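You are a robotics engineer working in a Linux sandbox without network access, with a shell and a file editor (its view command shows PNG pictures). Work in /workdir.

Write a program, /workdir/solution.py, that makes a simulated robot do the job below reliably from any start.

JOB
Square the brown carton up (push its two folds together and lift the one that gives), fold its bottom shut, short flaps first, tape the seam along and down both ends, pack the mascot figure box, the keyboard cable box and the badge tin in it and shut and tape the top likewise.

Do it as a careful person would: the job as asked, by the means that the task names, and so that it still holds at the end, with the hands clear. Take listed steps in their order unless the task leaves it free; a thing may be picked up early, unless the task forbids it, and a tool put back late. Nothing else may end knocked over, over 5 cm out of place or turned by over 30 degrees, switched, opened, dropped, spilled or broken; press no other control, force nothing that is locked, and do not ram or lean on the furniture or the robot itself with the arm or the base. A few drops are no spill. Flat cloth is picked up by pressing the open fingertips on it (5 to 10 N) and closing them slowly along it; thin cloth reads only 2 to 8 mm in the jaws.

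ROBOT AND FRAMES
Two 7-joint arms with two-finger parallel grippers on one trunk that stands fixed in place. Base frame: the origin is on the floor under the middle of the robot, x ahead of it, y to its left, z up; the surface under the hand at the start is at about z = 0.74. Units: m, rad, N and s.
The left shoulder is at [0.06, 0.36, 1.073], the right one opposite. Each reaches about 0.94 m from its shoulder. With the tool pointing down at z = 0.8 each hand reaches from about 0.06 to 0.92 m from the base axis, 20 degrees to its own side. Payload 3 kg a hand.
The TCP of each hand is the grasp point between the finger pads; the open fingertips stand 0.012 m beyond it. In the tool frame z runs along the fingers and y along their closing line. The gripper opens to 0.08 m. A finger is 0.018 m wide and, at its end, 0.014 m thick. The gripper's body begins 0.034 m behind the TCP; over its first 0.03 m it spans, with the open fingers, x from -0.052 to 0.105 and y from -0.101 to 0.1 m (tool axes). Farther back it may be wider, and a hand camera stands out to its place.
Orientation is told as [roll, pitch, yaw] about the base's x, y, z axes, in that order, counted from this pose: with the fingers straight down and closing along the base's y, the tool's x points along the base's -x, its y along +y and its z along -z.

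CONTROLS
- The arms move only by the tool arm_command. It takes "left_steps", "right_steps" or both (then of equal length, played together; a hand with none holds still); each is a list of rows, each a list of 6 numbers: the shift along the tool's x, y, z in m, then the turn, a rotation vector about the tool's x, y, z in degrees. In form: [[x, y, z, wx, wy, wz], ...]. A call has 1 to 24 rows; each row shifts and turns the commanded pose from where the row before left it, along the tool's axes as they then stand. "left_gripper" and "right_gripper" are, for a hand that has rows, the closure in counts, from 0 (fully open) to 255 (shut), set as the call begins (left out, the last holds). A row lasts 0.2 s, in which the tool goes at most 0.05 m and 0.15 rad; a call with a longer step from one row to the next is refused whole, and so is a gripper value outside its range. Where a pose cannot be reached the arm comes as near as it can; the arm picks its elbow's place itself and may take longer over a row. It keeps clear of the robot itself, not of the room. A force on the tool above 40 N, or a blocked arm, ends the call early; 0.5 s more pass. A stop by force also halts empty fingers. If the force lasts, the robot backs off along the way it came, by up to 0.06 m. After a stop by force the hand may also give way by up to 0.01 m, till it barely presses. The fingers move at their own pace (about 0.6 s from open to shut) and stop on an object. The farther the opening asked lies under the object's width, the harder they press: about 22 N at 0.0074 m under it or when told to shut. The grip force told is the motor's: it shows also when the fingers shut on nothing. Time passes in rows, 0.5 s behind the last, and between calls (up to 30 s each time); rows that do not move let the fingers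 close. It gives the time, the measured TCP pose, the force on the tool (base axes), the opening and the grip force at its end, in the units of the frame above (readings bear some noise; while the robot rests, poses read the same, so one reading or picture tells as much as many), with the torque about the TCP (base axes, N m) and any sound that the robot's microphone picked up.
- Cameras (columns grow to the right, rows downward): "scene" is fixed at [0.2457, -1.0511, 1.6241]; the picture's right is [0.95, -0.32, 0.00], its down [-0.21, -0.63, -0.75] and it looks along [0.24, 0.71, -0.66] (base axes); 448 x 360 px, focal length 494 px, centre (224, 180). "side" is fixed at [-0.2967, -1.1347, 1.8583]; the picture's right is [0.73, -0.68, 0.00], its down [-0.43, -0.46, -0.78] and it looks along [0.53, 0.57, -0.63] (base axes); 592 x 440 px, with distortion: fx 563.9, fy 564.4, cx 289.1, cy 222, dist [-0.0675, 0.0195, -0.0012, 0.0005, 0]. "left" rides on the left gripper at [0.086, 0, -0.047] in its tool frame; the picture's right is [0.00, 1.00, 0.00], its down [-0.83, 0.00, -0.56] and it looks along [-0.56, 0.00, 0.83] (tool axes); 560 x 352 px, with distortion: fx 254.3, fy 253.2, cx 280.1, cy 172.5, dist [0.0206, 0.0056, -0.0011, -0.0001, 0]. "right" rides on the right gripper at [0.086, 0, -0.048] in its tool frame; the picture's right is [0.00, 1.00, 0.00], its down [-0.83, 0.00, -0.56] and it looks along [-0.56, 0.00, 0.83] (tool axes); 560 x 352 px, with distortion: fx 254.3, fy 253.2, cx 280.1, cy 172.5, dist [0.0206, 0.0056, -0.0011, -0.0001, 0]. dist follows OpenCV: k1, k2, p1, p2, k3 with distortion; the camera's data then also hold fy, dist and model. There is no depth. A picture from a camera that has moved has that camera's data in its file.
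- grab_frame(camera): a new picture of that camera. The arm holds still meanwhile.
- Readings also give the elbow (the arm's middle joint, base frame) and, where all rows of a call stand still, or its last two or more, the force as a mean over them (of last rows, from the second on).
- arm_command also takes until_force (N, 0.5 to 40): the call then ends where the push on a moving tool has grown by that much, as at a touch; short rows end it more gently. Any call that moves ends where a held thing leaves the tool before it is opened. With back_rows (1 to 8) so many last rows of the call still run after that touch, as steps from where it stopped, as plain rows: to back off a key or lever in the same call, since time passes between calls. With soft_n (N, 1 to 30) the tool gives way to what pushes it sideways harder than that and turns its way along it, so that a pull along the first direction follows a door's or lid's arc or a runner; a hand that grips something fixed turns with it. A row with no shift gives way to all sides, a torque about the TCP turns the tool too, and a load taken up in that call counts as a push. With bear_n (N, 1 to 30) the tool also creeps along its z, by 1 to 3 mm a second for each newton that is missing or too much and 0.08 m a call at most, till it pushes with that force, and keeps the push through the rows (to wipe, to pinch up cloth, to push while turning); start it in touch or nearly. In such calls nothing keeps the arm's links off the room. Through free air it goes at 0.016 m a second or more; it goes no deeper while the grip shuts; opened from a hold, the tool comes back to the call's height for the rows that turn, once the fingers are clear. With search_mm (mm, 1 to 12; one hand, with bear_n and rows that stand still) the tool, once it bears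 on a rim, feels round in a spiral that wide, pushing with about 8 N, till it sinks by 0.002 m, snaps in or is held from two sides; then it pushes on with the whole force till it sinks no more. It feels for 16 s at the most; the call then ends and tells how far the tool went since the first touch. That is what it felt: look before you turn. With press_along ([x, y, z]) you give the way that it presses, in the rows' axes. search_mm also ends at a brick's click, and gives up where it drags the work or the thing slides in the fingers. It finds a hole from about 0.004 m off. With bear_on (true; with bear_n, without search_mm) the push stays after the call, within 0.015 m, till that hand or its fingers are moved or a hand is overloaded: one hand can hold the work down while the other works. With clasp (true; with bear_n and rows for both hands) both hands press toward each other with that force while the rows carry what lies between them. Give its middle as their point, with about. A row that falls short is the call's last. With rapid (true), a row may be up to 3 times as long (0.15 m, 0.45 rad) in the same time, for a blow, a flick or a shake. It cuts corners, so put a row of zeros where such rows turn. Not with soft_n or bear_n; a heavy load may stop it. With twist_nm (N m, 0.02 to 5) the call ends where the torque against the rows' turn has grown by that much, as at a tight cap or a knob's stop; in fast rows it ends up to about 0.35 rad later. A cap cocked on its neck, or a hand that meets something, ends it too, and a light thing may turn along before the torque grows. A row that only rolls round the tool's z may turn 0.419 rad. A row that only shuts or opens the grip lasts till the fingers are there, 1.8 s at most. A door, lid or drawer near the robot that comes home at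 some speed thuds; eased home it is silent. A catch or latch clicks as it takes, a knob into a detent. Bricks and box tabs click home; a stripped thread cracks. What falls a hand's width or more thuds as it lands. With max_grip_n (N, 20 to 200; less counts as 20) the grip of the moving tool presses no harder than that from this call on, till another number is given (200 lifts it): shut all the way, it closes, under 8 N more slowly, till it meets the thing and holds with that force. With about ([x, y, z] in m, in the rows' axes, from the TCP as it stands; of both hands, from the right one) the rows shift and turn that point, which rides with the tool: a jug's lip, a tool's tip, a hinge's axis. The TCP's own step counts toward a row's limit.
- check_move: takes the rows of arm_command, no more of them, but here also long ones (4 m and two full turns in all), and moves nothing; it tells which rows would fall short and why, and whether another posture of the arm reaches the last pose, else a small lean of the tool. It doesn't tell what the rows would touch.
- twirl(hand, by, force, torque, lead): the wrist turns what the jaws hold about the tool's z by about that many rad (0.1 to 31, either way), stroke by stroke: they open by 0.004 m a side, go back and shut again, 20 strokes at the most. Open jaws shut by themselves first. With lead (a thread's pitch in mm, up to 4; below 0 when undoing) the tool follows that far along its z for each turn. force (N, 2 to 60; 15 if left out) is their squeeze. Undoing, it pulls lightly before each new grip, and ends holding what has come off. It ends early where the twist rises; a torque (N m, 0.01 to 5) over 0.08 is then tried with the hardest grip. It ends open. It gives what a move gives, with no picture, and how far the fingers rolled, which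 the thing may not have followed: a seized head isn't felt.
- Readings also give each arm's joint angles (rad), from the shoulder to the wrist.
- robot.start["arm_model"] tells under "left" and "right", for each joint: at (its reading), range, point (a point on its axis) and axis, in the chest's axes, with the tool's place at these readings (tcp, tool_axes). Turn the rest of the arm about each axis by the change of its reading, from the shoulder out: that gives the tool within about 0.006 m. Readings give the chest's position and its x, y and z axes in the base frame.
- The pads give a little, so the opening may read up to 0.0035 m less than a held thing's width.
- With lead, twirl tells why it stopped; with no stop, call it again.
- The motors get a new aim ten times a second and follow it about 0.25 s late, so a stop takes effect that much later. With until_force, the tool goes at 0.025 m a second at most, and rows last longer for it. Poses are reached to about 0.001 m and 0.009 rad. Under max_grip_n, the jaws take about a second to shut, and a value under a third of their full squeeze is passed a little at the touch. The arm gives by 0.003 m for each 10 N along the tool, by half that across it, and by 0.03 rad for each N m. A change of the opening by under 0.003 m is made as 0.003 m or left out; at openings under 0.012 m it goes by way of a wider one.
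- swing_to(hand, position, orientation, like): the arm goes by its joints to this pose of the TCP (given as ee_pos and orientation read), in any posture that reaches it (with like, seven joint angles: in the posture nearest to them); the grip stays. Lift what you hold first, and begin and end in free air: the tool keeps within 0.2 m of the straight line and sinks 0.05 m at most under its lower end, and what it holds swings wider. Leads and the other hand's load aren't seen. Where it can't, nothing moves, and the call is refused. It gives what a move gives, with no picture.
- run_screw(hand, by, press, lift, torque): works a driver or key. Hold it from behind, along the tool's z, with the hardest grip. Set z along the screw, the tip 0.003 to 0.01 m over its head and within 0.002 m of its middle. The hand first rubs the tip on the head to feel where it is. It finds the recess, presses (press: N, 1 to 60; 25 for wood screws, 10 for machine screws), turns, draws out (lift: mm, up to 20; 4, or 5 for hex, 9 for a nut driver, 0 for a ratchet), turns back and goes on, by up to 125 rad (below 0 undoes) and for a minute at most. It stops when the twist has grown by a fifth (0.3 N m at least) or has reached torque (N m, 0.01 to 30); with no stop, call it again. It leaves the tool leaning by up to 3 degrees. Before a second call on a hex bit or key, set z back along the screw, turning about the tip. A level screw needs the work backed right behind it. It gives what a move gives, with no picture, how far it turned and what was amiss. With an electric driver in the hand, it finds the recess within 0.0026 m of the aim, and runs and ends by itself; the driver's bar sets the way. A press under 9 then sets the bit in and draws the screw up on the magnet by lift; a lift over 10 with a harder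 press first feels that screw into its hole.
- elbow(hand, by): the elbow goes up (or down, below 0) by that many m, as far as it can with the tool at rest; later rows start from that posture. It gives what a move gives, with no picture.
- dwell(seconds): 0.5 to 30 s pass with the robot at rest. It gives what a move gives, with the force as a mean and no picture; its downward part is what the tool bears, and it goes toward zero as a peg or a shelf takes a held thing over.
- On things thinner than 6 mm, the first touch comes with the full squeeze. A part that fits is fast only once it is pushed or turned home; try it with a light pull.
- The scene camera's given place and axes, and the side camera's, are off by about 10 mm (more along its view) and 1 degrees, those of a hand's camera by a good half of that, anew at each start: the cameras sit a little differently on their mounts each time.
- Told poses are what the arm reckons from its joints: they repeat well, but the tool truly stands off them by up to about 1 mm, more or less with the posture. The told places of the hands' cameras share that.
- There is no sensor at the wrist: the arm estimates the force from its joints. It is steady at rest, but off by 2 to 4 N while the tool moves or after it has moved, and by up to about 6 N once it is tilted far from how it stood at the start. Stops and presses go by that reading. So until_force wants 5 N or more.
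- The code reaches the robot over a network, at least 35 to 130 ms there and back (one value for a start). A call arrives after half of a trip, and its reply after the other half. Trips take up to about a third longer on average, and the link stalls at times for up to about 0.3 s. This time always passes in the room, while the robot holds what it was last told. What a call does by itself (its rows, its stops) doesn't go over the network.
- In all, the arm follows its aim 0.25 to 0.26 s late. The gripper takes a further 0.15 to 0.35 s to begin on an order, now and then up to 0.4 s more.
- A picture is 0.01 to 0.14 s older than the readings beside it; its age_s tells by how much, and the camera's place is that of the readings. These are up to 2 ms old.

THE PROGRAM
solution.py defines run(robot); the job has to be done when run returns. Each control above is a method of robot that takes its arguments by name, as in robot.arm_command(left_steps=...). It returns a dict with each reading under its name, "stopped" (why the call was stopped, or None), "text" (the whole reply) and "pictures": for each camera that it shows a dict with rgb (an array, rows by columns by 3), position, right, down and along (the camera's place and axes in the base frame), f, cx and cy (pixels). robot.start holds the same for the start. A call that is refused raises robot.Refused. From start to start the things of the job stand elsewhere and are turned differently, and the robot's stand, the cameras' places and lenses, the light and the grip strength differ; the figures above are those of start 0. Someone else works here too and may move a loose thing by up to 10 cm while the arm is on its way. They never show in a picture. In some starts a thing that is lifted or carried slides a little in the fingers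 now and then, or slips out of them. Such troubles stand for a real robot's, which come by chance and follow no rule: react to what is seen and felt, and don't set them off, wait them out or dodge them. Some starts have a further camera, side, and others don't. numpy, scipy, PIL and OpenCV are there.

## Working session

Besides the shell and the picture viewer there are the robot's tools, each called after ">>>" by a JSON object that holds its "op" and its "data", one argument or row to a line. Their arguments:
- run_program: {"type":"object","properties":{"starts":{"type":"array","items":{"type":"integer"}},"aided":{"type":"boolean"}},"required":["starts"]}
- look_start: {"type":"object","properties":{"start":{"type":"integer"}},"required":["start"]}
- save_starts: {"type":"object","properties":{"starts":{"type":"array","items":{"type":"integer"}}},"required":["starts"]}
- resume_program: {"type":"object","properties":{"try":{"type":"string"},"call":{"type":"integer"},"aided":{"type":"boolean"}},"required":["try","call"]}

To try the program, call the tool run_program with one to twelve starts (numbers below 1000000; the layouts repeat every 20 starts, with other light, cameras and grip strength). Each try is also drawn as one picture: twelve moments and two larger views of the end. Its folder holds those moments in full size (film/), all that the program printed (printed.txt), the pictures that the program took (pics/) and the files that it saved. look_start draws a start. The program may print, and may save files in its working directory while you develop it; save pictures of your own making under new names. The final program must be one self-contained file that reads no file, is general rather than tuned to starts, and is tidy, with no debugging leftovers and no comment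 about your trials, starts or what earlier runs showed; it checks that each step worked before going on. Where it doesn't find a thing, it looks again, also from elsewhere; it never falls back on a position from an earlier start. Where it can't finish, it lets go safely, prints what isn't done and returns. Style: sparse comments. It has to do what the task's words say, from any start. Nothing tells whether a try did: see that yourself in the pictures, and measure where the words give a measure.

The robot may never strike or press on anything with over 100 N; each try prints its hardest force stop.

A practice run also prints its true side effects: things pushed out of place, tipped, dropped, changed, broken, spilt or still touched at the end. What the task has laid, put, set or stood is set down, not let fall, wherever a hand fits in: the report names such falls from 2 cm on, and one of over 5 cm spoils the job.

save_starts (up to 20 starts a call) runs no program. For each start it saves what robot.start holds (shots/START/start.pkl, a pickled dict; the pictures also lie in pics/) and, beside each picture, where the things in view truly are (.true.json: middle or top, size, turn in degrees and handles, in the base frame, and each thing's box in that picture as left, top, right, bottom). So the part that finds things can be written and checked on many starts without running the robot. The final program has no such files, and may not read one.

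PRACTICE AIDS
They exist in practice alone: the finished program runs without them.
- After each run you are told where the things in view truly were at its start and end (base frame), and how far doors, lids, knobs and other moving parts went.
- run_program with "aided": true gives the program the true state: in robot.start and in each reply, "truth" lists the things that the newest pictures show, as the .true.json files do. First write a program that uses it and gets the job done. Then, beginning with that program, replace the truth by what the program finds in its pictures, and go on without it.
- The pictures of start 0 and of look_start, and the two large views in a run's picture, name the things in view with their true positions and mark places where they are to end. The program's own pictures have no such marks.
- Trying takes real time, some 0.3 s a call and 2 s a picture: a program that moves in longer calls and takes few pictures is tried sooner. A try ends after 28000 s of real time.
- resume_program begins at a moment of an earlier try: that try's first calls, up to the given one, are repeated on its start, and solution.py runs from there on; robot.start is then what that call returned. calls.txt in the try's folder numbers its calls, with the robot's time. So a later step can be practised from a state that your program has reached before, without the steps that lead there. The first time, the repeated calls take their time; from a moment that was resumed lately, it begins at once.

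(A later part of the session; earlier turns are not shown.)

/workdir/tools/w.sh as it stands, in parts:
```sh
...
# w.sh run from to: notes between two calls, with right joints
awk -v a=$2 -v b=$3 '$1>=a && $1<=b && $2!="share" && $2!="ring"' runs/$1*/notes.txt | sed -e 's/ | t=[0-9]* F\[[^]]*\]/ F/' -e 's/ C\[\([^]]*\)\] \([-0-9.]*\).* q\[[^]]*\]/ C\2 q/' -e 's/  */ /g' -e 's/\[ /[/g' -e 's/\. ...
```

>>> {"op": "run_program", "data": {
  "starts": [20,21,27,28,30,31,33,35,37,39],
  "aided": true
}}

```text
start 20: the program ran to its end; ended at 1198 s after 768 calls; force stops 1, the hardest at 40 N; side effects: none; picture: runs/079_start20/film.png
truly, at the start (base frame, m): brown carton middle [0.515, -0.175, 0.742], turned -90.0 degrees; mascot figure box middle [0.445, 0.006, 0.767], turned 174.0 degrees; brown carton inside top [0.47, -0.175, 0.818], turned -90.0 degrees; keyboard cable box middle [0.461, 0.1, 0.762], turned 170.0 degrees; badge tin middle [0.477, 0.194, 0.761], turned 170.0 degrees; brown carton back bottom flap middle [0.426, -0.325, 0.751], turned to 0.0 degrees (shut 90.0, open 0.0); brown carton back wall middle [0.515, -0.325, 0.751], turned to 178.0 degrees (shut 90.0, open 0.0); brown carton right wall middle [0.515, -0.355, 0.744], turned to 2.0 degrees (shut 90.0, open 0.0); brown carton back top flap middle [0.604, -0.325, 0.751], turned to 0.0 degrees (shut 90.0, open 0.0); brown carton front bottom flap middle [0.426, -0.175, 0.742], turned to 0.0 degrees (shut 90.0, open 0.0); red tape gun middle [0.535, -0.525, 0.769], turned 10.0 degrees; brown carton left bottom flap middle [0.43, -0.145, 0.748], turned to 0.0 degrees (shut 90.0, open 0.0); brown carton left wall middle [0.515, -0.145, 0.748], turned to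 2.0 degrees (shut 90.0, open 0.0); brown carton front top flap middle [0.604, -0.175, 0.742], turned to 0.0 degrees (shut 90.0, open 0.0); brown carton left top flap middle [0.6, -0.145, 0.748], turned to 0.0 degrees (shut 90.0, open 0.0); purple lead middle [0.655, 0.295, 0.743]
truly, at the end (base frame, m): brown carton middle [0.562, -0.194, 0.792], turned -88.0 degrees; mascot figure box middle [0.471, -0.222, 0.767], turned 2.0 degrees; brown carton inside top [0.485, -0.196, 0.748], turned -88.0 degrees; keyboard cable box middle [0.462, -0.166, 0.763], turned 2.0 degrees; badge tin middle [0.446, -0.183, 0.798], turned -54.0 degrees; brown carton back top flap middle [0.434, -0.198, 0.871], turned to 43.6 degrees (shut 90.0, open 0.0); brown carton left top flap middle [0.482, -0.128, 0.842], turned to 86.3 degrees (shut 90.0, open 0.0); brown carton right top flap middle [0.487, -0.265, 0.842], turned to 86.3 degrees (shut 90.0, open 0.0); brown carton front top flap middle [0.535, -0.194, 0.871], turned to 43.6 degrees (shut 90.0, open 0.0); brown carton left wall middle [0.481, -0.09, 0.792], turned to 89.9 degrees (shut 90.0, open 0.0); brown carton right wall middle [0.489, -0.303, 0.792], turned to 89.9 degrees (shut 90.0, open 0.0); brown carton back wall middle [0.408, -0.199, 0.792], turned to 90.1 degrees (shut 90.0, open 0.0); brown carton left bottom flap middle [0.482, -0.128, 0.745], turned to 89.7 degrees (shut 90.0, open 0.0); brown carton right bottom flap middle [0.487, -0.265, 0.745], turned to 89.7 degrees (shut 90.0, open 0.0); prize board middle [0.461, 0.1, 0.743], turned 170.0 degrees; brown carton back bottom flap middle [0.446, -0.198, 0.742], turned to 90.0 degrees (shut 90.0, open 0.0)
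truly, parts that move: brown carton back bottom flap turns from 90 (shut) to 0 (open) degrees: 0 at the start, 0 to 90.3 on the way, 90 at the end; brown carton back wall turns from 90 (shut) to 0 (open) degrees: 178 at the start, 45 to 178 on the way, 90.1 at the end; brown carton right wall turns from 90 (shut) to 0 (open) degrees: 2 at the start, 2 to 135 on the way, 89.9 at the end; brown carton back top flap turns from 90 (shut) to 0 (open) degrees: 0 at the start, -2 to 90.2 on the way, 43.6 at the end; brown carton front bottom flap turns from 90 (shut) to 0 (open) degrees: 0 at the start, -2 to 90.3 on the way, 90 at the end; brown carton left bottom flap turns from 90 (shut) to 0 (open) degrees: 0 at the start, 0 to 123.4 on the way, 89.7 at the end; brown carton left wall turns from 90 (shut) to 0 (open) degrees: 2 at the start, 2 to 135 on the way, 89.9 at the end; brown carton front top flap turns from 90 (shut) to 0 (open) degrees: 0 at the start, -1.1 to 90.2 on the way, 43.6 at the end
Could not tape the bottom: the held thing left the tool
Could not tape the bottom: the held thing left the tool
Could not tape the bottom: the held thing left the tool
Done

start 21: the program ran to its end; ended at 1168 s after 738 calls; force stops 0; side effects: none; picture: runs/079_start21/film.png
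truly, at the start (base frame, m): brown carton middle [0.544, -0.041, 0.742], turned -106.0 degrees; mascot figure box middle [0.609, 0.194, 0.767], turned 95.0 degrees; brown carton inside top [0.501, -0.029, 0.818], turned -106.0 degrees; keyboard cable box middle [0.704, 0.196, 0.762], turned 91.0 degrees; badge tin middle [0.799, 0.199, 0.761], turned 91.0 degrees; brown carton back top flap middle [0.588, -0.209, 0.751], turned to 0.0 degrees (shut 90.0, open 0.0); brown carton right top flap middle [0.576, -0.237, 0.744], turned to -0.0 degrees (shut 90.0, open 0.0); brown carton back wall middle [0.503, -0.185, 0.751], turned to 178.0 degrees (shut 90.0, open 0.0); brown carton right wall middle [0.494, -0.214, 0.744], turned to 2.0 degrees (shut 90.0, open 0.0); prize board middle [0.704, 0.196, 0.743], turned 91.0 degrees; brown carton front top flap middle [0.629, -0.065, 0.742], turned to 0.0 degrees (shut 90.0, open 0.0); brown carton back bottom flap middle [0.417, -0.161, 0.751], turned to 0.0 degrees (shut 90.0, open 0.0); brown carton left top flap middle [0.634, -0.035, 0.748], turned to 0.0 degrees (shut 90.0, open 0.0); brown carton right bottom flap middle [0.413, -0.191, 0.744], turned to -0.0 degrees (shut 90.0, open 0.0); red tape gun middle [0.617, -0.411, 0.769], turned 13.0 degrees; purple lead middle [0.705, 0.395, 0.743]
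truly, at the end (base frame, m): brown carton middle [0.609, -0.129, 0.792], turned -89.0 degrees; mascot figure box middle [0.519, -0.154, 0.772], turned -178.0 degrees; brown carton inside top [0.532, -0.131, 0.748], turned -89.0 degrees; keyboard cable box middle [0.51, -0.101, 0.763], turned 179.0 degrees; badge tin middle [0.486, -0.117, 0.804], turned -129.0 degrees; brown carton back top flap middle [0.482, -0.132, 0.871], turned to 43.8 degrees (shut 90.0, open 0.0); brown carton left top flap middle [0.531, -0.062, 0.842], turned to 86.4 degrees (shut 90.0, open 0.0); brown carton right top flap middle [0.534, -0.199, 0.842], turned to 86.4 degrees (shut 90.0, open 0.0); brown carton front top flap middle [0.583, -0.129, 0.871], turned to 43.8 degrees (shut 90.0, open 0.0); brown carton left wall middle [0.53, -0.024, 0.792], turned to 89.9 degrees (shut 90.0, open 0.0); brown carton right wall middle [0.535, -0.238, 0.792], turned to 89.9 degrees (shut 90.0, open 0.0); brown carton back wall middle [0.456, -0.133, 0.792], turned to 90.1 degrees (shut 90.0, open 0.0); brown carton left bottom flap middle [0.531, -0.062, 0.745], turned to 89.7 degrees (shut 90.0, open 0.0); brown carton right bottom flap middle [0.534, -0.199, 0.745], turned to 89.7 degrees (shut 90.0, open 0.0); red tape gun middle [0.615, -0.409, 0.769], turned 13.0 degrees; brown carton back bottom flap middle [0.494, -0.132, 0.742], turned to 90.0 degrees (shut 90.0, open 0.0)
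truly, parts that move: brown carton back top flap turns from 90 (shut) to 0 (open) degrees: 0 at the start, -2 to 90.3 on the way, 43.8 at the end; brown carton right top flap turns from 90 (shut) to 0 (open) degrees: -0 at the start, -4.1 to 122 on the way, 86.4 at the end; brown carton back wall turns from 90 (shut) to 0 (open) degrees: 178 at the start, 45 to 178 on the way, 90.1 at the end; brown carton right wall turns from 90 (shut) to 0 (open) degrees: 2 at the start, 2 to 135 on the way, 89.9 at the end; brown carton front top flap turns from 90 (shut) to 0 (open) degrees: 0 at the start, -0.2 to 90.3 on the way, 43.8 at the end; brown carton back bottom flap turns from 90 (shut) to 0 (open) degrees: 0 at the start, 0 to 90.3 on the way, 90 at the end; brown carton left top flap turns from 90 (shut) to 0 (open) degrees: 0 at the start, -0.6 to 121.4 on the way, 86.4 at the end; brown carton right bottom flap turns from 90 (shut) to 0 (open) degrees: -0 at the start, -0 to 123.5 on the way, 89.7 at the end
Could not tape the bottom: the held thing left the tool
Could not tape the bottom: the held thing left the tool
Could not tape the bottom: the held thing left the tool
Done

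start 27: the program ran to its end; ended at 1214 s after 791 calls; force stops 2, the hardest at 40 N; side effects: none; picture: runs/079_start27/film.png
truly, at the start (base frame, m): brown carton middle [0.511, -0.201, 0.742], turned -78.0 degrees; mascot figure box middle [0.583, 0.029, 0.767], turned -90.0 degrees; brown carton inside top [0.467, -0.21, 0.818], turned -78.0 degrees; keyboard cable box middle [0.488, 0.036, 0.762], turned -94.0 degrees; badge tin middle [0.394, 0.043, 0.761], turned -94.0 degrees; brown carton back wall middle [0.543, -0.347, 0.751], turned to 178.0 degrees (shut 90.0, open 0.0); brown carton back bottom flap middle [0.456, -0.366, 0.751], turned to 0.0 degrees (shut 90.0, open 0.0); brown carton right bottom flap middle [0.467, -0.395, 0.744], turned to -0.0 degrees (shut 90.0, open 0.0); brown carton back top flap middle [0.63, -0.328, 0.751], turned to 0.0 degrees (shut 90.0, open 0.0); brown carton right top flap middle [0.633, -0.358, 0.744], turned to -0.0 degrees (shut 90.0, open 0.0); red tape gun middle [0.525, -0.541, 0.769], turned 18.0 degrees; field recorder middle [0.83, 0.135, 0.77], turned -90.0 degrees; blue lead middle [0.684, 0.245, 0.743]; purple lead middle [0.605, 0.245, 0.743]; headphone amp middle [0.83, 0.265, 0.777], turned -90.0 degrees; brown carton front bottom flap middle [0.424, -0.22, 0.742], turned to 0.1 degrees (shut 90.0, open 0.0)
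truly, at the end (base frame, m): brown carton middle [0.538, -0.223, 0.793], turned -88.0 degrees; mascot figure box middle [0.447, -0.252, 0.768], turned 2.0 degrees; brown carton inside top [0.461, -0.226, 0.748], turned -88.0 degrees; keyboard cable box middle [0.438, -0.194, 0.763], turned -1.0 degrees; badge tin middle [0.422, -0.212, 0.798], turned -49.0 degrees; brown carton back top flap middle [0.411, -0.228, 0.871], turned to 43.6 degrees (shut 90.0, open 0.0); brown carton left top flap middle [0.459, -0.157, 0.842], turned to 86.4 degrees (shut 90.0, open 0.0); brown carton right top flap middle [0.464, -0.294, 0.842], turned to 86.4 degrees (shut 90.0, open 0.0); brown carton front top flap middle [0.512, -0.224, 0.871], turned to 43.4 degrees (shut 90.0, open 0.0); brown carton left wall middle [0.457, -0.119, 0.792], turned to 89.9 degrees (shut 90.0, open 0.0); brown carton right wall middle [0.465, -0.333, 0.792], turned to 89.9 degrees (shut 90.0, open 0.0); brown carton back wall middle [0.384, -0.229, 0.792], turned to 90.1 degrees (shut 90.0, open 0.0); brown carton left bottom flap middle [0.459, -0.157, 0.746], turned to 89.7 degrees (shut 90.0, open 0.0); brown carton right bottom flap middle [0.464, -0.294, 0.746], turned to 89.7 degrees (shut 90.0, open 0.0); red tape gun middle [0.525, -0.541, 0.769], turned 18.0 degrees; prize board middle [0.489, 0.036, 0.743], turned -94.0 degrees
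truly, parts that move: brown carton back wall turns from 90 (shut) to 0 (open) degrees: 178 at the start, 45 to 178 on the way, 90.1 at the end; brown carton back bottom flap turns from 90 (shut) to 0 (open) degrees: 0 at the start, -0.7 to 90.3 on the way, 89.9 at the end; brown carton right bottom flap turns from 90 (shut) to 0 (open) degrees: -0 at the start, -0 to 120.9 on the way, 89.7 at the end; brown carton back top flap turns from 90 (shut) to 0 (open) degrees: 0 at the start, -1.9 to 90.3 on the way, 43.6 at the end; brown carton right top flap turns from 90 (shut) to 0 (open) degrees: -0 at the start, -4.1 to 118.2 on the way, 86.4 at the end; brown carton front bottom flap turns from 90 (shut) to 0 (open) degrees: 0.1 at the start, -2.1 to 90.3 on the way, 89.9 at the end; brown carton left wall turns from 90 (shut) to 0 (open) degrees: 2 at the start, 2 to 135 on the way, 89.9 at the end; brown carton front top flap turns from 90 (shut) to 0 (open) degrees: 0.1 at the start, -1 to 90.3 on the way, 43.4 at the end
Could not tape the bottom: the held thing left the tool
Could not tape the bottom: the held thing left the tool
Could not tape the bottom: the held thing left the tool
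Done

start 28: the program ran to its end; ended at 1073 s after 685 calls; force stops 0; side effects: prize tin was dropped, not set down; badge tin was let fall 19 cm into its place; picture: runs/079_start28/film.png
truly, at the start (base frame, m): mascot figure box middle [0.667, 0.139, 0.767], turned -80.0 degrees; brown carton inside top [0.367, -0.13, 0.818], turned -76.0 degrees; keyboard cable box middle [0.573, 0.13, 0.762], turned -84.0 degrees; badge tin middle [0.478, 0.12, 0.761], turned -84.0 degrees; prize board middle [0.573, 0.13, 0.743], turned -84.0 degrees; purple lead middle [0.605, 0.345, 0.743]; blue lead middle [0.684, 0.345, 0.743]; field recorder middle [0.83, 0.235, 0.77], turned -90.0 degrees; brown carton back wall middle [0.447, -0.264, 0.751], turned to 178.0 degrees (shut 90.0, open 0.0); brown carton back top flap middle [0.533, -0.243, 0.751], turned to 0.0 degrees (shut 90.0, open 0.0); brown carton back bottom flap middle [0.361, -0.286, 0.751], turned to 0.0 degrees (shut 90.0, open 0.0); headphone amp middle [0.83, 0.365, 0.777], turned -90.0 degrees; brown carton left wall middle [0.403, -0.09, 0.748], turned to 2.0 degrees (shut 90.0, open 0.0); brown carton front top flap middle [0.496, -0.097, 0.742], turned to 0.0 degrees (shut 90.0, open 0.0); brown carton front bottom flap middle [0.324, -0.141, 0.742], turned to 0.0 degrees (shut 90.0, open 0.0); brown carton left top flap middle [0.485, -0.069, 0.748], turned to 0.0 degrees (shut 90.0, open 0.0)
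truly, at the end (base frame, m): brown carton middle [0.563, -0.164, 0.792], turned -88.0 degrees; mascot figure box middle [0.471, -0.197, 0.768], turned 4.0 degrees; brown carton inside top [0.486, -0.167, 0.748], turned -88.0 degrees; keyboard cable box middle [0.468, -0.147, 0.771], turned 3.0 degrees; badge tin middle [0.455, -0.213, 0.804], turned -26.0 degrees; brown carton back top flap middle [0.435, -0.169, 0.871], turned to 43.2 degrees (shut 90.0, open 0.0); brown carton right top flap middle [0.488, -0.236, 0.842], turned to 86.3 degrees (shut 90.0, open 0.0); brown carton left top flap middle [0.484, -0.098, 0.842], turned to 86.3 degrees (shut 90.0, open 0.0); brown carton front top flap middle [0.536, -0.165, 0.871], turned to 43.5 degrees (shut 90.0, open 0.0); brown carton right wall middle [0.489, -0.274, 0.792], turned to 89.9 degrees (shut 90.0, open 0.0); brown carton left wall middle [0.482, -0.06, 0.792], turned to 89.9 degrees (shut 90.0, open 0.0); brown carton back wall middle [0.409, -0.17, 0.792], turned to 90.1 degrees (shut 90.0, open 0.0); brown carton right bottom flap middle [0.488, -0.236, 0.745], turned to 89.7 degrees (shut 90.0, open 0.0); brown carton left bottom flap middle [0.484, -0.098, 0.745], turned to 89.7 degrees (shut 90.0, open 0.0); brown carton back bottom flap middle [0.447, -0.168, 0.742], turned to 90.0 degrees (shut 90.0, open 0.0); red tape gun middle [0.518, -0.495, 0.769], turned 0.0 degrees
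truly, parts that move: brown carton back wall turns from 90 (shut) to 0 (open) degrees: 178 at the start, 45 to 178 on the way, 90.1 at the end; brown carton back top flap turns from 90 (shut) to 0 (open) degrees: 0 at the start, -0.4 to 90.3 on the way, 43.2 at the end; brown carton back bottom flap turns from 90 (shut) to 0 (open) degrees: 0 at the start, 0 to 90.3 on the way, 90 at the end; brown carton left wall turns from 90 (shut) to 0 (open) degrees: 2 at the start, 2 to 135 on the way, 89.9 at the end; brown carton front top flap turns from 90 (shut) to 0 (open) degrees: 0 at the start, -0.6 to 90.3 on the way, 43.5 at the end; brown carton front bottom flap turns from 90 (shut) to 0 (open) degrees: 0 at the start, -2.2 to 90.3 on the way, 90 at the end; brown carton left top flap turns from 90 (shut) to 0 (open) degrees: 0 at the start, -1.1 to 118 on the way, 86.3 at the end; brown carton left bottom flap turns from 90 (shut) to 0 (open) degrees: 0 at the start, 0 to 116.4 on the way, 89.7 at the end
Could not tape the bottom: the held thing left the tool
Could not tape the bottom: the held thing left the tool
Done

start 30: the program ran to its end; ended at 963 s after 584 calls; force stops 0; side effects: none; picture: runs/079_start30/film.png
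truly, at the start (base frame, m): brown carton middle [0.499, -0.027, 0.742], turned -104.0 degrees; mascot figure box middle [0.472, 0.374, 0.767], turned 16.0 degrees; brown carton inside top [0.456, -0.016, 0.818], turned -104.0 degrees; keyboard cable box middle [0.492, 0.281, 0.762], turned 12.0 degrees; badge tin middle [0.513, 0.188, 0.761], turned 12.0 degrees; prize board middle [0.492, 0.281, 0.743], turned 12.0 degrees; brown carton left wall middle [0.506, 0.002, 0.748], turned to 2.0 degrees (shut 90.0, open 0.0); brown carton back wall middle [0.463, -0.172, 0.751], turned to 178.0 degrees (shut 90.0, open 0.0); brown carton front bottom flap middle [0.413, -0.006, 0.742], turned to 0.0 degrees (shut 90.0, open 0.0); brown carton left bottom flap middle [0.424, 0.023, 0.748], turned to 0.0 degrees (shut 90.0, open 0.0); brown carton back bottom flap middle [0.377, -0.151, 0.751], turned to 0.0 degrees (shut 90.0, open 0.0); brown carton left top flap middle [0.589, -0.018, 0.748], turned to 0.0 degrees (shut 90.0, open 0.0); brown carton front top flap middle [0.585, -0.048, 0.742], turned to 0.0 degrees (shut 90.0, open 0.0); brown carton back top flap middle [0.549, -0.194, 0.751], turned to 0.0 degrees (shut 90.0, open 0.0); brown carton right wall middle [0.456, -0.202, 0.744], turned to 2.0 degrees (shut 90.0, open 0.0); purple lead middle [0.655, 0.445, 0.743]
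truly, at the end (base frame, m): brown carton middle [0.564, -0.099, 0.792], turned -90.0 degrees; mascot figure box middle [0.47, -0.123, 0.767], turned 180.0 degrees; brown carton inside top [0.487, -0.099, 0.748], turned -90.0 degrees; keyboard cable box middle [0.466, -0.067, 0.763], turned 179.0 degrees; badge tin middle [0.449, -0.084, 0.799], turned 61.0 degrees; brown carton back top flap middle [0.436, -0.099, 0.871], turned to 43.5 degrees (shut 90.0, open 0.0); brown carton left top flap middle [0.487, -0.03, 0.842], turned to 86.4 degrees (shut 90.0, open 0.0); brown carton right top flap middle [0.487, -0.168, 0.842], turned to 86.4 degrees (shut 90.0, open 0.0); brown carton front top flap middle [0.538, -0.099, 0.871], turned to 43.4 degrees (shut 90.0, open 0.0); brown carton right wall middle [0.487, -0.206, 0.792], turned to 89.9 degrees (shut 90.0, open 0.0); brown carton left wall middle [0.487, 0.008, 0.792], turned to 89.9 degrees (shut 90.0, open 0.0); brown carton back wall middle [0.41, -0.099, 0.792], turned to 90.1 degrees (shut 90.0, open 0.0); brown carton left bottom flap middle [0.487, -0.03, 0.745], turned to 89.7 degrees (shut 90.0, open 0.0); brown carton right bottom flap middle [0.487, -0.168, 0.745], turned to 89.7 degrees (shut 90.0, open 0.0); red tape gun middle [0.559, -0.374, 0.769], turned 10.0 degrees; brown carton back bottom flap middle [0.448, -0.099, 0.742], turned to 90.0 degrees (shut 90.0, open 0.0)
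truly, parts that move: brown carton left wall turns from 90 (shut) to 0 (open) degrees: 2 at the start, 2 to 135 on the way, 89.9 at the end; brown carton back wall turns from 90 (shut) to 0 (open) degrees: 178 at the start, 45 to 178 on the way, 90.1 at the end; brown carton front bottom flap turns from 90 (shut) to 0 (open) degrees: 0 at the start, -2.1 to 90.3 on the way, 90 at the end; brown carton left bottom flap turns from 90 (shut) to 0 (open) degrees: 0 at the start, 0 to 121.1 on the way, 89.7 at the end; brown carton back bottom flap turns from 90 (shut) to 0 (open) degrees: 0 at the start, 0 to 90.3 on the way, 90 at the end; brown carton left top flap turns from 90 (shut) to 0 (open) degrees: 0 at the start, -0.8 to 112.2 on the way, 86.4 at the end; brown carton front top flap turns from 90 (shut) to 0 (open) degrees: 0 at the start, -1.2 to 90.3 on the way, 43.4 at the end; brown carton back top flap turns from 90 (shut) to 0 (open) degrees: 0 at the start, -2 to 90.3 on the way, 43.5 at the end
Could not tape the bottom: the held thing left the tool
Could not tape the bottom: the held thing left the tool
Done

start 31: the program ran to its end; ended at 593 s after 363 calls; force stops 0; side effects: none; picture: runs/079_start31/film.png
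truly, at the start (base frame, m): brown carton middle [0.544, -0.07, 0.742], turned -32.0 degrees; mascot figure box middle [0.696, 0.164, 0.767], turned -92.0 degrees; brown carton inside top [0.52, -0.107, 0.818], turned -32.0 degrees; keyboard cable box middle [0.602, 0.173, 0.762], turned -96.0 degrees; badge tin middle [0.507, 0.182, 0.761], turned -96.0 degrees; prize board middle [0.602, 0.173, 0.743], turned -96.0 degrees; purple lead middle [0.705, 0.395, 0.743]; brown carton left bottom flap middle [0.473, -0.125, 0.748], turned to 0.0 degrees (shut 90.0, open 0.0); brown carton front bottom flap middle [0.496, -0.145, 0.742], turned to 0.0 degrees (shut 90.0, open 0.0); brown carton left wall middle [0.519, -0.054, 0.748], turned to 2.0 degrees (shut 90.0, open 0.0); brown carton back bottom flap middle [0.623, -0.225, 0.751], turned to 0.0 degrees (shut 90.0, open 0.0); blue lead middle [0.784, 0.395, 0.743]; brown carton back wall middle [0.671, -0.15, 0.751], turned to 178.0 degrees (shut 90.0, open 0.0); brown carton left top flap middle [0.564, 0.018, 0.748], turned to 0.0 degrees (shut 90.0, open 0.0); purple plug middle [0.684, 0.534, 0.745], turned 0.0 degrees; brown carton right bottom flap middle [0.651, -0.238, 0.744], turned to -0.0 degrees (shut 90.0, open 0.0)
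truly, at the end (base frame, m): brown carton middle [0.601, -0.048, 0.866], turned 123.0 degrees; mascot figure box middle [0.696, 0.164, 0.767], turned -92.0 degrees; brown carton inside top [0.536, -0.09, 0.911], turned 123.0 degrees; keyboard cable box middle [0.602, 0.173, 0.762], turned -96.0 degrees; badge tin middle [0.507, 0.182, 0.761], turned -96.0 degrees; brown carton right bottom flap middle [0.499, -0.033, 0.913], turned to 90.0 degrees (shut 90.0, open 0.0); brown carton front bottom flap middle [0.569, -0.069, 0.917], turned to 90.3 degrees (shut 90.0, open 0.0); brown carton back bottom flap middle [0.504, -0.111, 0.917], turned to 90.3 degrees (shut 90.0, open 0.0); brown carton right wall middle [0.478, -0.001, 0.866], turned to 89.9 degrees (shut 90.0, open 0.0); brown carton left bottom flap middle [0.574, -0.148, 0.913], turned to 90.0 degrees (shut 90.0, open 0.0); brown carton back wall middle [0.472, -0.132, 0.866], turned to 90.1 degrees (shut 90.0, open 0.0); brown carton left wall middle [0.595, -0.18, 0.866], turned to 89.9 degrees (shut 90.0, open 0.0); brown carton right top flap middle [0.478, -0.001, 0.782], turned to -0.0 degrees (shut 90.0, open 0.0); brown carton front top flap middle [0.6, -0.049, 0.778], turned to 0.6 degrees (shut 90.0, open 0.0); brown carton back top flap middle [0.472, -0.132, 0.778], turned to -0.6 degrees (shut 90.0, open 0.0); purple t-shirt middle [0.813, -0.616, 0.781], its own corners (two of the hem, then the upper outer ends) [[0.803, -0.519, 0.744], [0.833, -0.625, 0.742], [0.674, -0.546, 0.75], [0.872, -0.543, 0.741]], the middle of its top edge [0.781, -0.724, 0.744], 12% lying open
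truly, parts that move: brown carton left bottom flap turns from 90 (shut) to 0 (open) degrees: 0 at the start, 0 to 122.3 on the way, 90 at the end; brown carton front bottom flap turns from 90 (shut) to 0 (open) degrees: 0 at the start, -2.2 to 90.3 on the way, 90.3 at the end; brown carton left wall turns from 90 (shut) to 0 (open) degrees: 2 at the start, 2 to 135 on the way, 89.9 at the end; brown carton back bottom flap turns from 90 (shut) to 0 (open) degrees: 0 at the start, -0.5 to 90.3 on the way, 90.3 at the end; brown carton back wall turns from 90 (shut) to 0 (open) degrees: 178 at the start, 45 to 178 on the way, 90.1 at the end; brown carton left top flap turns from 90 (shut) to 0 (open) degrees: 0 at the start, 0 to 0.4 on the way, 0.2 at the end; brown carton right bottom flap turns from 90 (shut) to 0 (open) degrees: -0 at the start, -0.1 to 119.3 on the way, 90 at the end; brown carton front top flap turns from 90 (shut) to 0 (open) degrees: 0 at the start, 0 to 1.6 on the way, 0.6 at the end
Could not tape the bottom: the held thing left the tool
Could not tape the bottom: stopped in row 11 (right hand): the held thing left the tool; the commanded pose is now the measured one
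Could not tape the bottom: right hand out of reach, approached as far as the arm can
Could not tape the bottom: right hand out of reach, approached as far as the arm can
Could not tape the bottom: right hand out of reach, approached as far as the arm can
NOT DONE tapeB

start 33: the program ran to its end; ended at 1137 s after 686 calls; force stops 0; side effects: none; picture: runs/079_start33/film.png
truly, at the start (base frame, m): brown carton middle [0.551, -0.074, 0.742], turned -97.0 degrees; mascot figure box middle [0.48, 0.305, 0.767], turned 4.0 degrees; brown carton inside top [0.507, -0.068, 0.818], turned -97.0 degrees; keyboard cable box middle [0.481, 0.21, 0.762], turned 0.0 degrees; badge tin middle [0.481, 0.115, 0.761], turned 0.0 degrees; brown carton back top flap middle [0.622, -0.233, 0.751], turned to 0.0 degrees (shut 90.0, open 0.0); brown carton back wall middle [0.534, -0.222, 0.751], turned to 178.0 degrees (shut 90.0, open 0.0); prize board middle [0.481, 0.21, 0.743], turned 0.0 degrees; brown carton right wall middle [0.531, -0.253, 0.744], turned to 2.0 degrees (shut 90.0, open 0.0); brown carton front top flap middle [0.64, -0.084, 0.742], turned to 0.0 degrees (shut 90.0, open 0.0); brown carton left top flap middle [0.639, -0.053, 0.748], turned to 0.0 degrees (shut 90.0, open 0.0); carton leaflet middle [0.874, -0.236, 0.873], turned -74.0 degrees; brown carton left wall middle [0.555, -0.044, 0.748], turned to 2.0 degrees (shut 90.0, open 0.0); brown carton back bottom flap middle [0.446, -0.212, 0.751], turned to 0.0 degrees (shut 90.0, open 0.0); purple lead middle [0.655, 0.395, 0.743]; brown carton right bottom flap middle [0.446, -0.243, 0.744], turned to -0.0 degrees (shut 90.0, open 0.0)
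truly, at the end (base frame, m): brown carton middle [0.551, -0.158, 0.792], turned -89.0 degrees; mascot figure box middle [0.459, -0.181, 0.772], turned -179.0 degrees; brown carton inside top [0.474, -0.158, 0.748], turned -89.0 degrees; keyboard cable box middle [0.454, -0.132, 0.763], turned -179.0 degrees; badge tin middle [0.445, -0.081, 0.774], turned -89.0 degrees; brown carton back top flap middle [0.424, -0.159, 0.871], turned to 43.8 degrees (shut 90.0, open 0.0); brown carton left top flap middle [0.474, -0.09, 0.842], turned to 86.4 degrees (shut 90.0, open 0.0); brown carton right top flap middle [0.475, -0.227, 0.842], turned to 86.4 degrees (shut 90.0, open 0.0); brown carton front top flap middle [0.525, -0.158, 0.871], turned to 43.8 degrees (shut 90.0, open 0.0); brown carton left wall middle [0.473, -0.052, 0.792], turned to 89.9 degrees (shut 90.0, open 0.0); brown carton right wall middle [0.475, -0.265, 0.792], turned to 89.9 degrees (shut 90.0, open 0.0); brown carton back wall middle [0.397, -0.159, 0.792], turned to 90.1 degrees (shut 90.0, open 0.0); brown carton left bottom flap middle [0.474, -0.09, 0.745], turned to 89.7 degrees (shut 90.0, open 0.0); brown carton right bottom flap middle [0.475, -0.227, 0.745], turned to 89.7 degrees (shut 90.0, open 0.0); red tape gun middle [0.549, -0.425, 0.769], turned 9.0 degrees; brown carton back bottom flap middle [0.436, -0.159, 0.742], turned to 90.0 degrees (shut 90.0, open 0.0)
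truly, parts that move: brown carton back top flap turns from 90 (shut) to 0 (open) degrees: 0 at the start, -2 to 90.3 on the way, 43.8 at the end; brown carton back wall turns from 90 (shut) to 0 (open) degrees: 178 at the start, 45 to 178 on the way, 90.1 at the end; brown carton right wall turns from 90 (shut) to 0 (open) degrees: 2 at the start, 2 to 135 on the way, 89.9 at the end; brown carton front top flap turns from 90 (shut) to 0 (open) degrees: 0 at the start, -0.9 to 90.3 on the way, 43.8 at the end; brown carton left top flap turns from 90 (shut) to 0 (open) degrees: 0 at the start, -0.9 to 121.1 on the way, 86.4 at the end; brown carton left wall turns from 90 (shut) to 0 (open) degrees: 2 at the start, 2 to 135 on the way, 89.9 at the end; brown carton back bottom flap turns from 90 (shut) to 0 (open) degrees: 0 at the start, 0 to 90.3 on the way, 90 at the end; brown carton right bottom flap turns from 90 (shut) to 0 (open) degrees: -0 at the start, -0 to 122.3 on the way, 89.7 at the end
Could not tape the bottom: the held thing left the tool
Could not tape the bottom: the held thing left the tool
Could not tape the bottom: the held thing left the tool
Done

start 35: the program ran to its end; ended at 1345 s after 879 calls; force stops 1, the hardest at 40 N; side effects: none; picture: runs/079_start35/film.png
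truly, at the start (base frame, m): brown carton middle [0.398, -0.161, 0.742], turned -6.0 degrees; mascot figure box middle [0.406, 0.229, 0.767], turned 11.0 degrees; brown carton inside top [0.393, -0.206, 0.818], turned -6.0 degrees; keyboard cable box middle [0.419, 0.135, 0.762], turned 7.0 degrees; badge tin middle [0.431, 0.04, 0.761], turned 7.0 degrees; field recorder middle [0.78, 0.185, 0.77], turned -90.0 degrees; red tape gun middle [0.43, -0.49, 0.769], turned -1.0 degrees; brown carton back bottom flap middle [0.538, -0.266, 0.751], turned to 0.0 degrees (shut 90.0, open 0.0); blue lead middle [0.634, 0.295, 0.743]; brown carton front bottom flap middle [0.389, -0.25, 0.742], turned to 0.0 degrees (shut 90.0, open 0.0); brown carton left bottom flap middle [0.359, -0.243, 0.748], turned to 0.0 degrees (shut 90.0, open 0.0); headphone amp middle [0.78, 0.315, 0.777], turned -90.0 degrees; purple lead middle [0.555, 0.295, 0.743]; brown carton back wall middle [0.547, -0.178, 0.751], turned to 178.0 degrees (shut 90.0, open 0.0); brown carton left wall middle [0.368, -0.158, 0.748], turned to 2.0 degrees (shut 90.0, open 0.0); prize board middle [0.419, 0.135, 0.743], turned 7.0 degrees
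truly, at the end (base frame, m): brown carton middle [0.608, -0.167, 0.793], turned -91.0 degrees; mascot figure box middle [0.514, -0.192, 0.768], turned 179.0 degrees; brown carton inside top [0.532, -0.165, 0.748], turned -91.0 degrees; keyboard cable box middle [0.511, -0.139, 0.763], turned 179.0 degrees; badge tin middle [0.501, -0.087, 0.774], turned -90.0 degrees; brown carton back top flap middle [0.481, -0.164, 0.871], turned to 43.3 degrees (shut 90.0, open 0.0); brown carton right top flap middle [0.53, -0.234, 0.842], turned to 86.4 degrees (shut 90.0, open 0.0); brown carton left top flap middle [0.533, -0.097, 0.842], turned to 86.4 degrees (shut 90.0, open 0.0); brown carton front top flap middle [0.582, -0.167, 0.871], turned to 43.8 degrees (shut 90.0, open 0.0); brown carton right wall middle [0.529, -0.272, 0.792], turned to 89.9 degrees (shut 90.0, open 0.0); brown carton left wall middle [0.534, -0.059, 0.792], turned to 89.9 degrees (shut 90.0, open 0.0); brown carton back wall middle [0.455, -0.164, 0.792], turned to 90.1 degrees (shut 90.0, open 0.0); brown carton right bottom flap middle [0.53, -0.234, 0.745], turned to 89.7 degrees (shut 90.0, open 0.0); brown carton left bottom flap middle [0.533, -0.097, 0.745], turned to 89.7 degrees (shut 90.0, open 0.0); red tape gun middle [0.433, -0.491, 0.769], turned 0.0 degrees; prize board middle [0.419, 0.135, 0.743], turned 7.0 degrees
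truly, parts that move: brown carton back bottom flap turns from 90 (shut) to 0 (open) degrees: 0 at the start, 0 to 90.3 on the way, 90 at the end; brown carton front bottom flap turns from 90 (shut) to 0 (open) degrees: 0 at the start, -2.2 to 90.3 on the way, 89.9 at the end; brown carton left bottom flap turns from 90 (shut) to 0 (open) degrees: 0 at the start, 0 to 119.6 on the way, 89.7 at the end; brown carton back wall turns from 90 (shut) to 0 (open) degrees: 178 at the start, 45 to 178 on the way, 90.1 at the end; brown carton left wall turns from 90 (shut) to 0 (open) degrees: 2 at the start, 2 to 135 on the way, 89.9 at the end; brown carton back top flap turns from 90 (shut) to 0 (open) degrees: 0 at the start, -2.1 to 90.2 on the way, 43.3 at the end; brown carton right top flap turns from 90 (shut) to 0 (open) degrees: -0 at the start, -4.6 to 117.2 on the way, 86.4 at the end; brown carton front top flap turns from 90 (shut) to 0 (open) degrees: 0 at the start, -0.7 to 90.2 on the way, 43.8 at the end
Could not tape the bottom: the held thing left the tool
Could not tape the bottom: the held thing left the tool
Could not pack the keyboard cable box: stopped in row 15 (left hand): the force on the tool passed its limit at 40 N (the readings are from after the stop); the commanded pose is now the measured one
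Could not pack the keyboard cable box: the keyboard cable box cannot be picked up
Done

start 37: the program ran to its end; ended at 448 s after 310 calls; force stops 0; side effects: none; picture: runs/079_start37/film.png
truly, at the start (base frame, m): brown carton middle [0.491, -0.141, 0.742], turned -92.0 degrees; mascot figure box middle [0.542, 0.049, 0.767], turned -176.0 degrees; brown carton inside top [0.446, -0.139, 0.818], turned -92.0 degrees; keyboard cable box middle [0.541, 0.144, 0.762], turned -179.0 degrees; badge tin middle [0.54, 0.239, 0.761], turned -179.0 degrees; prize board middle [0.541, 0.144, 0.743], turned -179.0 degrees; brown carton back top flap middle [0.575, -0.293, 0.751], turned to 0.0 degrees (shut 90.0, open 0.0); brown carton back wall middle [0.486, -0.29, 0.751], turned to 178.0 degrees (shut 90.0, open 0.0); brown carton right top flap middle [0.57, -0.323, 0.744], turned to -0.0 degrees (shut 90.0, open 0.0); brown carton front top flap middle [0.58, -0.143, 0.742], turned to 0.0 degrees (shut 90.0, open 0.0); brown carton right wall middle [0.485, -0.321, 0.744], turned to 2.0 degrees (shut 90.0, open 0.0); brown carton left top flap middle [0.576, -0.113, 0.748], turned to 0.0 degrees (shut 90.0, open 0.0); purple lead middle [0.655, 0.345, 0.743]; brown carton left wall middle [0.492, -0.111, 0.748], turned to 2.0 degrees (shut 90.0, open 0.0); brown carton back bottom flap middle [0.398, -0.288, 0.751], turned to 0.0 degrees (shut 90.0, open 0.0); brown carton right bottom flap middle [0.401, -0.318, 0.744], turned to -0.0 degrees (shut 90.0, open 0.0)
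truly, at the end (base frame, m): brown carton middle [0.439, -0.217, 0.866], turned -57.0 degrees; mascot figure box middle [0.542, 0.049, 0.767], turned -175.0 degrees; brown carton inside top [0.504, -0.176, 0.911], turned -57.0 degrees; keyboard cable box middle [0.541, 0.144, 0.762], turned -179.0 degrees; badge tin middle [0.54, 0.239, 0.761], turned -179.0 degrees; brown carton left bottom flap middle [0.467, -0.118, 0.915], turned to 87.1 degrees (shut 90.0, open 0.0); brown carton back bottom flap middle [0.543, -0.151, 0.94], turned to 52.4 degrees (shut 90.0, open 0.0); brown carton left wall middle [0.446, -0.086, 0.866], turned to 89.9 degrees (shut 90.0, open 0.0); prize board middle [0.541, 0.144, 0.743], turned -179.0 degrees; brown carton back wall middle [0.569, -0.134, 0.866], turned to 90.1 degrees (shut 90.0, open 0.0); brown carton front bottom flap middle [0.465, -0.201, 0.94], turned to 52.3 degrees (shut 90.0, open 0.0); brown carton left top flap middle [0.446, -0.086, 0.782], turned to 0.0 degrees (shut 90.0, open 0.0); brown carton right bottom flap middle [0.541, -0.234, 0.915], turned to 87.1 degrees (shut 90.0, open 0.0); brown carton back top flap middle [0.568, -0.135, 0.778], turned to 0.9 degrees (shut 90.0, open 0.0); purple lead middle [0.655, 0.345, 0.743]; blue lead middle [0.734, 0.345, 0.743]
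truly, parts that move: brown carton back top flap turns from 90 (shut) to 0 (open) degrees: 0 at the start, 0 to 1.3 on the way, 0.9 at the end; brown carton back wall turns from 90 (shut) to 0 (open) degrees: 178 at the start, 45 to 178 on the way, 90.1 at the end; brown carton right top flap turns from 90 (shut) to 0 (open) degrees: -0 at the start, -0 to -0 on the way, -0 at the end; brown carton front top flap turns from 90 (shut) to 0 (open) degrees: 0 at the start, -0.1 to 1.2 on the way, 0.9 at the end; brown carton right wall turns from 90 (shut) to 0 (open) degrees: 2 at the start, 2 to 135 on the way, 89.9 at the end; brown carton left top flap turns from 90 (shut) to 0 (open) degrees: 0 at the start, 0 to 0 on the way, 0 at the end; brown carton left wall turns from 90 (shut) to 0 (open) degrees: 2 at the start, 2 to 135 on the way, 89.9 at the end; brown carton back bottom flap turns from 90 (shut) to 0 (open) degrees: 0 at the start, -0.4 to 90.3 on the way, 52.4 at the end
Could not tape the bottom: right hand out of reach, approached as far as the arm can
Could not tape the bottom: right hand out of reach, approached as far as the arm can
Could not tape the bottom: right hand out of reach, approached as far as the arm can
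Could not tape the bottom: right hand out of reach, approached as far as the arm can
Could not tape the bottom: right hand out of reach, approached as far as the arm can
NOT DONE tapeB

start 39: the program ran to its end; ended at 928 s after 596 calls; force stops 0; side effects: none; picture: runs/079_start39/film.png
truly, at the start (base frame, m): brown carton middle [0.477, -0.087, 0.742], turned -90.0 degrees; mascot figure box middle [0.513, 0.292, 0.767], turned -17.0 degrees; brown carton inside top [0.433, -0.087, 0.818], turned -90.0 degrees; keyboard cable box middle [0.479, 0.203, 0.762], turned -21.0 degrees; badge tin middle [0.445, 0.114, 0.761], turned -21.0 degrees; brown carton back wall middle [0.477, -0.237, 0.751], turned to 178.0 degrees (shut 90.0, open 0.0); brown carton right wall middle [0.477, -0.267, 0.744], turned to 2.0 degrees (shut 90.0, open 0.0); brown carton back bottom flap middle [0.388, -0.236, 0.751], turned to 0.0 degrees (shut 90.0, open 0.0); brown carton back top flap middle [0.566, -0.237, 0.751], turned to 0.0 degrees (shut 90.0, open 0.0); brown carton right bottom flap middle [0.392, -0.267, 0.744], turned to -0.0 degrees (shut 90.0, open 0.0); brown carton left wall middle [0.477, -0.057, 0.748], turned to 2.0 degrees (shut 90.0, open 0.0); brown carton front bottom flap middle [0.389, -0.086, 0.742], turned to 0.0 degrees (shut 90.0, open 0.0); brown carton front top flap middle [0.566, -0.087, 0.742], turned to 0.0 degrees (shut 90.0, open 0.0); brown carton left bottom flap middle [0.393, -0.056, 0.748], turned to 0.0 degrees (shut 90.0, open 0.0); brown carton left top flap middle [0.562, -0.057, 0.748], turned to 0.0 degrees (shut 90.0, open 0.0); prize board middle [0.479, 0.203, 0.743], turned -21.0 degrees
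truly, at the end (base frame, m): brown carton middle [0.409, -0.161, 0.792], turned 89.0 degrees; mascot figure box middle [0.472, -0.181, 0.772], turned 177.0 degrees; brown carton inside top [0.486, -0.162, 0.748], turned 89.0 degrees; keyboard cable box middle [0.466, -0.126, 0.763], turned 178.0 degrees; badge tin middle [0.465, -0.084, 0.8], turned -97.0 degrees; brown carton front top flap middle [0.436, -0.161, 0.871], turned to 43.5 degrees (shut 90.0, open 0.0); brown carton right top flap middle [0.488, -0.093, 0.842], turned to 86.3 degrees (shut 90.0, open 0.0); brown carton left top flap middle [0.485, -0.231, 0.842], turned to 86.3 degrees (shut 90.0, open 0.0); brown carton back top flap middle [0.537, -0.163, 0.871], turned to 43.3 degrees (shut 90.0, open 0.0); brown carton right wall middle [0.488, -0.055, 0.792], turned to 89.9 degrees (shut 90.0, open 0.0); brown carton left wall middle [0.484, -0.269, 0.792], turned to 89.9 degrees (shut 90.0, open 0.0); brown carton back wall middle [0.563, -0.164, 0.792], turned to 90.1 degrees (shut 90.0, open 0.0); brown carton right bottom flap middle [0.488, -0.094, 0.745], turned to 89.7 degrees (shut 90.0, open 0.0); brown carton left bottom flap middle [0.485, -0.231, 0.745], turned to 89.7 degrees (shut 90.0, open 0.0); red tape gun middle [0.533, -0.466, 0.769], turned 13.0 degrees; brown carton front bottom flap middle [0.448, -0.161, 0.742], turned to 90.0 degrees (shut 90.0, open 0.0)
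truly, parts that move: brown carton back wall turns from 90 (shut) to 0 (open) degrees: 178 at the start, 45 to 178 on the way, 90.1 at the end; brown carton right wall turns from 90 (shut) to 0 (open) degrees: 2 at the start, 2 to 135 on the way, 89.9 at the end; brown carton back bottom flap turns from 90 (shut) to 0 (open) degrees: 0 at the start, 0 to 90.3 on the way, 90 at the end; brown carton back top flap turns from 90 (shut) to 0 (open) degrees: 0 at the start, -0.8 to 90.3 on the way, 43.3 at the end; brown carton right bottom flap turns from 90 (shut) to 0 (open) degrees: -0 at the start, -0 to 123.1 on the way, 89.7 at the end; brown carton left wall turns from 90 (shut) to 0 (open) degrees: 2 at the start, 2 to 135 on the way, 89.9 at the end; brown carton front bottom flap turns from 90 (shut) to 0 (open) degrees: 0 at the start, -2 to 90.3 on the way, 90 at the end; brown carton front top flap turns from 90 (shut) to 0 (open) degrees: 0 at the start, -2 to 90.3 on the way, 43.5 at the end
Done
```

```bash
cd /workdir; for s in 31 37; do echo "== $s"; grep -E "DROPPED|fetch|SPOT tape|STOP|REFUSED|TROUBLE" runs/079_start$s/notes.txt | sed -e 's/ | t=.* q\[[^]]*\] / /' -e 's/  */ /g' -e 's/hand out of reach, approached as far as the arm can//' | cut -c1-190 | head -24; done
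```

```text
== 31
155 SPOT tape gun (0.568,-0.415,11) err 2,-2,0.0 0 0.901 true [0.566, -0.414, 0.769] 11.000 0 [-0.1 0. -0.2 2.1 0. 1.3 -0.7]
179 DROPPED [ 576.3 -173.3 1137.5] 0.024 [ 0.2 -0.3 0.1 2.4 1.8 0.4 -1.6]
194 SPOT tape gun (0.647,-0.406,9) err 2,-3,-0.0 0 0.895 true [0.645, -0.404, 0.769] 9.000 0 [-0.3 0. 0. 2.1 0. 1.3 -0.7]
200 SPOT tape gun (0.647,-0.406,9) err 1,-2,0.2 0 0.919 true [0.645, -0.404, 0.769] 9.000 0 [-0. 0.2 -0.2 1.8 0.1 1.4 -0.7]
207 fetch 0 0.022 [-2.2 -1. 2.1 2.2 2. 0.7 1.5]
212 fetched [-32.3 -22.5 35.7] [-2.1 -0.8 2.1 2.4 2.1 0.7 1.3]
220 SPOT tape gun (0.569,-0.415,11) err 1,-2,0.2 0 0.923 true [0.568, -0.413, 0.769] 11.000 0 [-0.4 -0. 0.1 2.1 0. 1.3 -0.7]
223 TROUBLE the held thing left the tool [-0.4 -0.4 -0. 2.4 -0. 1.1 -0.7]
270 SPOT tape gun (0.570,-0.415,11) err 1,-2,0.3 0 0.913 true [0.568, -0.413, 0.769] 11.000 0 [-0.1 0. -0.2 2.1 0. 1.3 -0.7]
285 DROPPED [ 686.2 -339.9 1050.3] 0.000 [ 0. 0.1 -0.2 2.2 1.7 0.9 -1.5]
294 SPOT tape gun (0.618,-0.476,109) err -1,1,0.6 180 0.786 true [0.617, -0.474, 0.768] 152.000 178 [-0.1 0. -0.2 2.1 0. 1.3 -0.7]
300 SPOT tape gun (0.618,-0.476,109) err -2,1,0.8 180 0.760 true [0.617, -0.474, 0.768] 152.000 178 [-0.2 0.2 -0.2 1.8 0. 1.4 -0.8]
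307 fetch 180 0.022 [-0.2 0.9 -0. 1.6 0. 0.7 0.2]
309 STOP stopped in row 11 (right hand): the held thing left the tool; the commanded pose is now the measured one [] [-0.1 0.3 0.1 1.6 -0. 1.2 -0.2]
309 TROUBLE stopped in row 11 (right hand): the held thing left the tool; the commanded pose is now the measured one [-0.1 0.3 0.1 1.6 -0. 1.2 -0.2]
317 SPOT tape gun (0.698,-0.444,146) err 2,1,2.5 180 0.692 true [0.699, -0.443, 0.767] -173.000 176 [-0.2 0. -0.1 2.1 0. 1.3 -0.7]
323 SPOT tape gun (0.701,-0.448,143) err -1,5,-0.7 180 0.722 true [0.699, -0.443, 0.767] -173.000 176 [-0.1 0.4 -0.1 1.5 0.1 1.5 -0.7]
326 REFUSED right [-0.1 0.4 -0.2 1.5 0. 1.5 -0.7]
327 STOP None ['right row 5 (row 5: the arm is stretched; short by 0.007 m and 0.017 rad)'] [-0.1 1.1 -0.1 0.4 0.1 1.7 -0.3]
327 TROUBLE right  [-0.1 1.1 -0.1 0.4 0.1 1.7 -0.3]
330 STOP None ['right row 1 (row 1: the arm is stretched; short by 0.005 m and 0.0 rad)'] [-0.1 1. -0.1 0.4 0.1 1.7 -0.3]
335 SPOT tape gun (0.701,-0.448,143) err -2,5,-0.8 180 0.733 true [0.699, -0.443, 0.767] -173.000 176 [-0.1 0.4 -0.2 1.5 0.1 1.4 -0.8]
338 REFUSED right [-0.1 0.4 -0.2 1.5 0.1 1.5 -0.7]
339 STOP None ['right row 5 (row 5: the arm is stretched; short by 0.007 m and 0.017 rad)'] [-0.1 1. -0.1 0.4 0.1 1.7 -0.3]
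== 37
129 SPOT tape gun (0.564,-0.508,-0) err 2,-0,-0.1 0 0.897 true [0.562, -0.508, 0.769] 0.000 0 [-0.5 0.1 0. 2. -0. 1.3 -0.8]
141 DROPPED [ 582.1 -526.8 1007.2] 0.000 [-0.1 -0. -0.2 2.4 2.2 0.4 -0.7]
150 SPOT tape gun None ? true [0.582, -0.69, 0.786] 80.000 90 [-0.3 0.1 -0.1 2. -0. 1.3 -0.9]
156 SPOT tape gun None ? true [0.582, -0.69, 0.786] 80.000 90 [-0.3 0.1 -0.1 2. -0. 1.3 -0.9]
175 REFUSED right [-0.4 0. 0. 1.8 0.1 1.4 -2.1]
176 STOP None ['right row 16 (row 16: the arm would meet the other arm; short by 0.039 m and 0.105 rad)'] [ 0.5 0.7 0.5 1. -0.2 1.8 0.9]
176 TROUBLE right  [ 0.5 0.7 0.5 1. -0.2 1.8 0.9]
183 SPOT tape gun None ? true [0.582, -0.69, 0.786] 80.000 90 [-0.4 0.1 -0. 2. -0. 1.3 -0.9]
189 SPOT tape gun None ? true [0.582, -0.69, 0.786] 80.000 90 [-0.4 0.1 -0.1 2. -0. 1.3 -0.9]
208 REFUSED right [-0.4 0. 0. 1.9 0.1 1.4 -2.1]
209 STOP None ['right row 16 (row 16: the arm would meet the other arm; short by 0.04 m and 0.105 rad)'] [ 0.5 0.7 0.5 1. -0.2 1.8 0.9]
209 TROUBLE right  [ 0.5 0.7 0.5 1. -0.2 1.8 0.9]
216 SPOT tape gun None ? true [0.582, -0.69, 0.786] 80.000 90 [-0.4 0.1 -0. 2. -0. 1.3 -0.9]
222 SPOT tape gun None ? true [0.582, -0.69, 0.786] 80.000 90 [-0.4 0.1 -0. 2. -0. 1.3 -0.9]
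241 REFUSED right [-0.4 0. 0. 1.9 0.1 1.4 -2.1]
242 STOP None ['right row 16 (row 16: the arm would meet the other arm; short by 0.04 m and 0.105 rad)'] [ 0.5 0.7 0.5 1. -0.2 1.8 0.9]
242 TROUBLE right  [ 0.5 0.7 0.5 1. -0.2 1.8 0.9]
249 SPOT tape gun None ? true [0.582, -0.69, 0.786] 80.000 90 [-0.4 0.1 -0. 2. -0. 1.3 -0.9]
255 SPOT tape gun None ? true [0.582, -0.69, 0.786] 80.000 90 [-0.4 0.1 -0.1 2. -0. 1.3 -0.9]
274 REFUSED right [-0.4 0. 0. 1.9 0.1 1.4 -2.1]
275 STOP None ['right row 16 (row 16: the arm would meet the other arm; short by 0.039 m and 0.105 rad)'] [ 0.5 0.7 0.5 1. -0.2 1.8 0.9]
275 TROUBLE right  [ 0.5 0.7 0.5 1. -0.2 1.8 0.9]
282 SPOT tape gun None ? true [0.582, -0.69, 0.786] 80.000 90 [-0.4 0.1 -0. 2. -0. 1.3 -0.9]
288 SPOT tape gun None ? true [0.582, -0.69, 0.786] 80.000 90 [-0.4 0.1 -0.1 2. -0. 1.3 -0.9]
```

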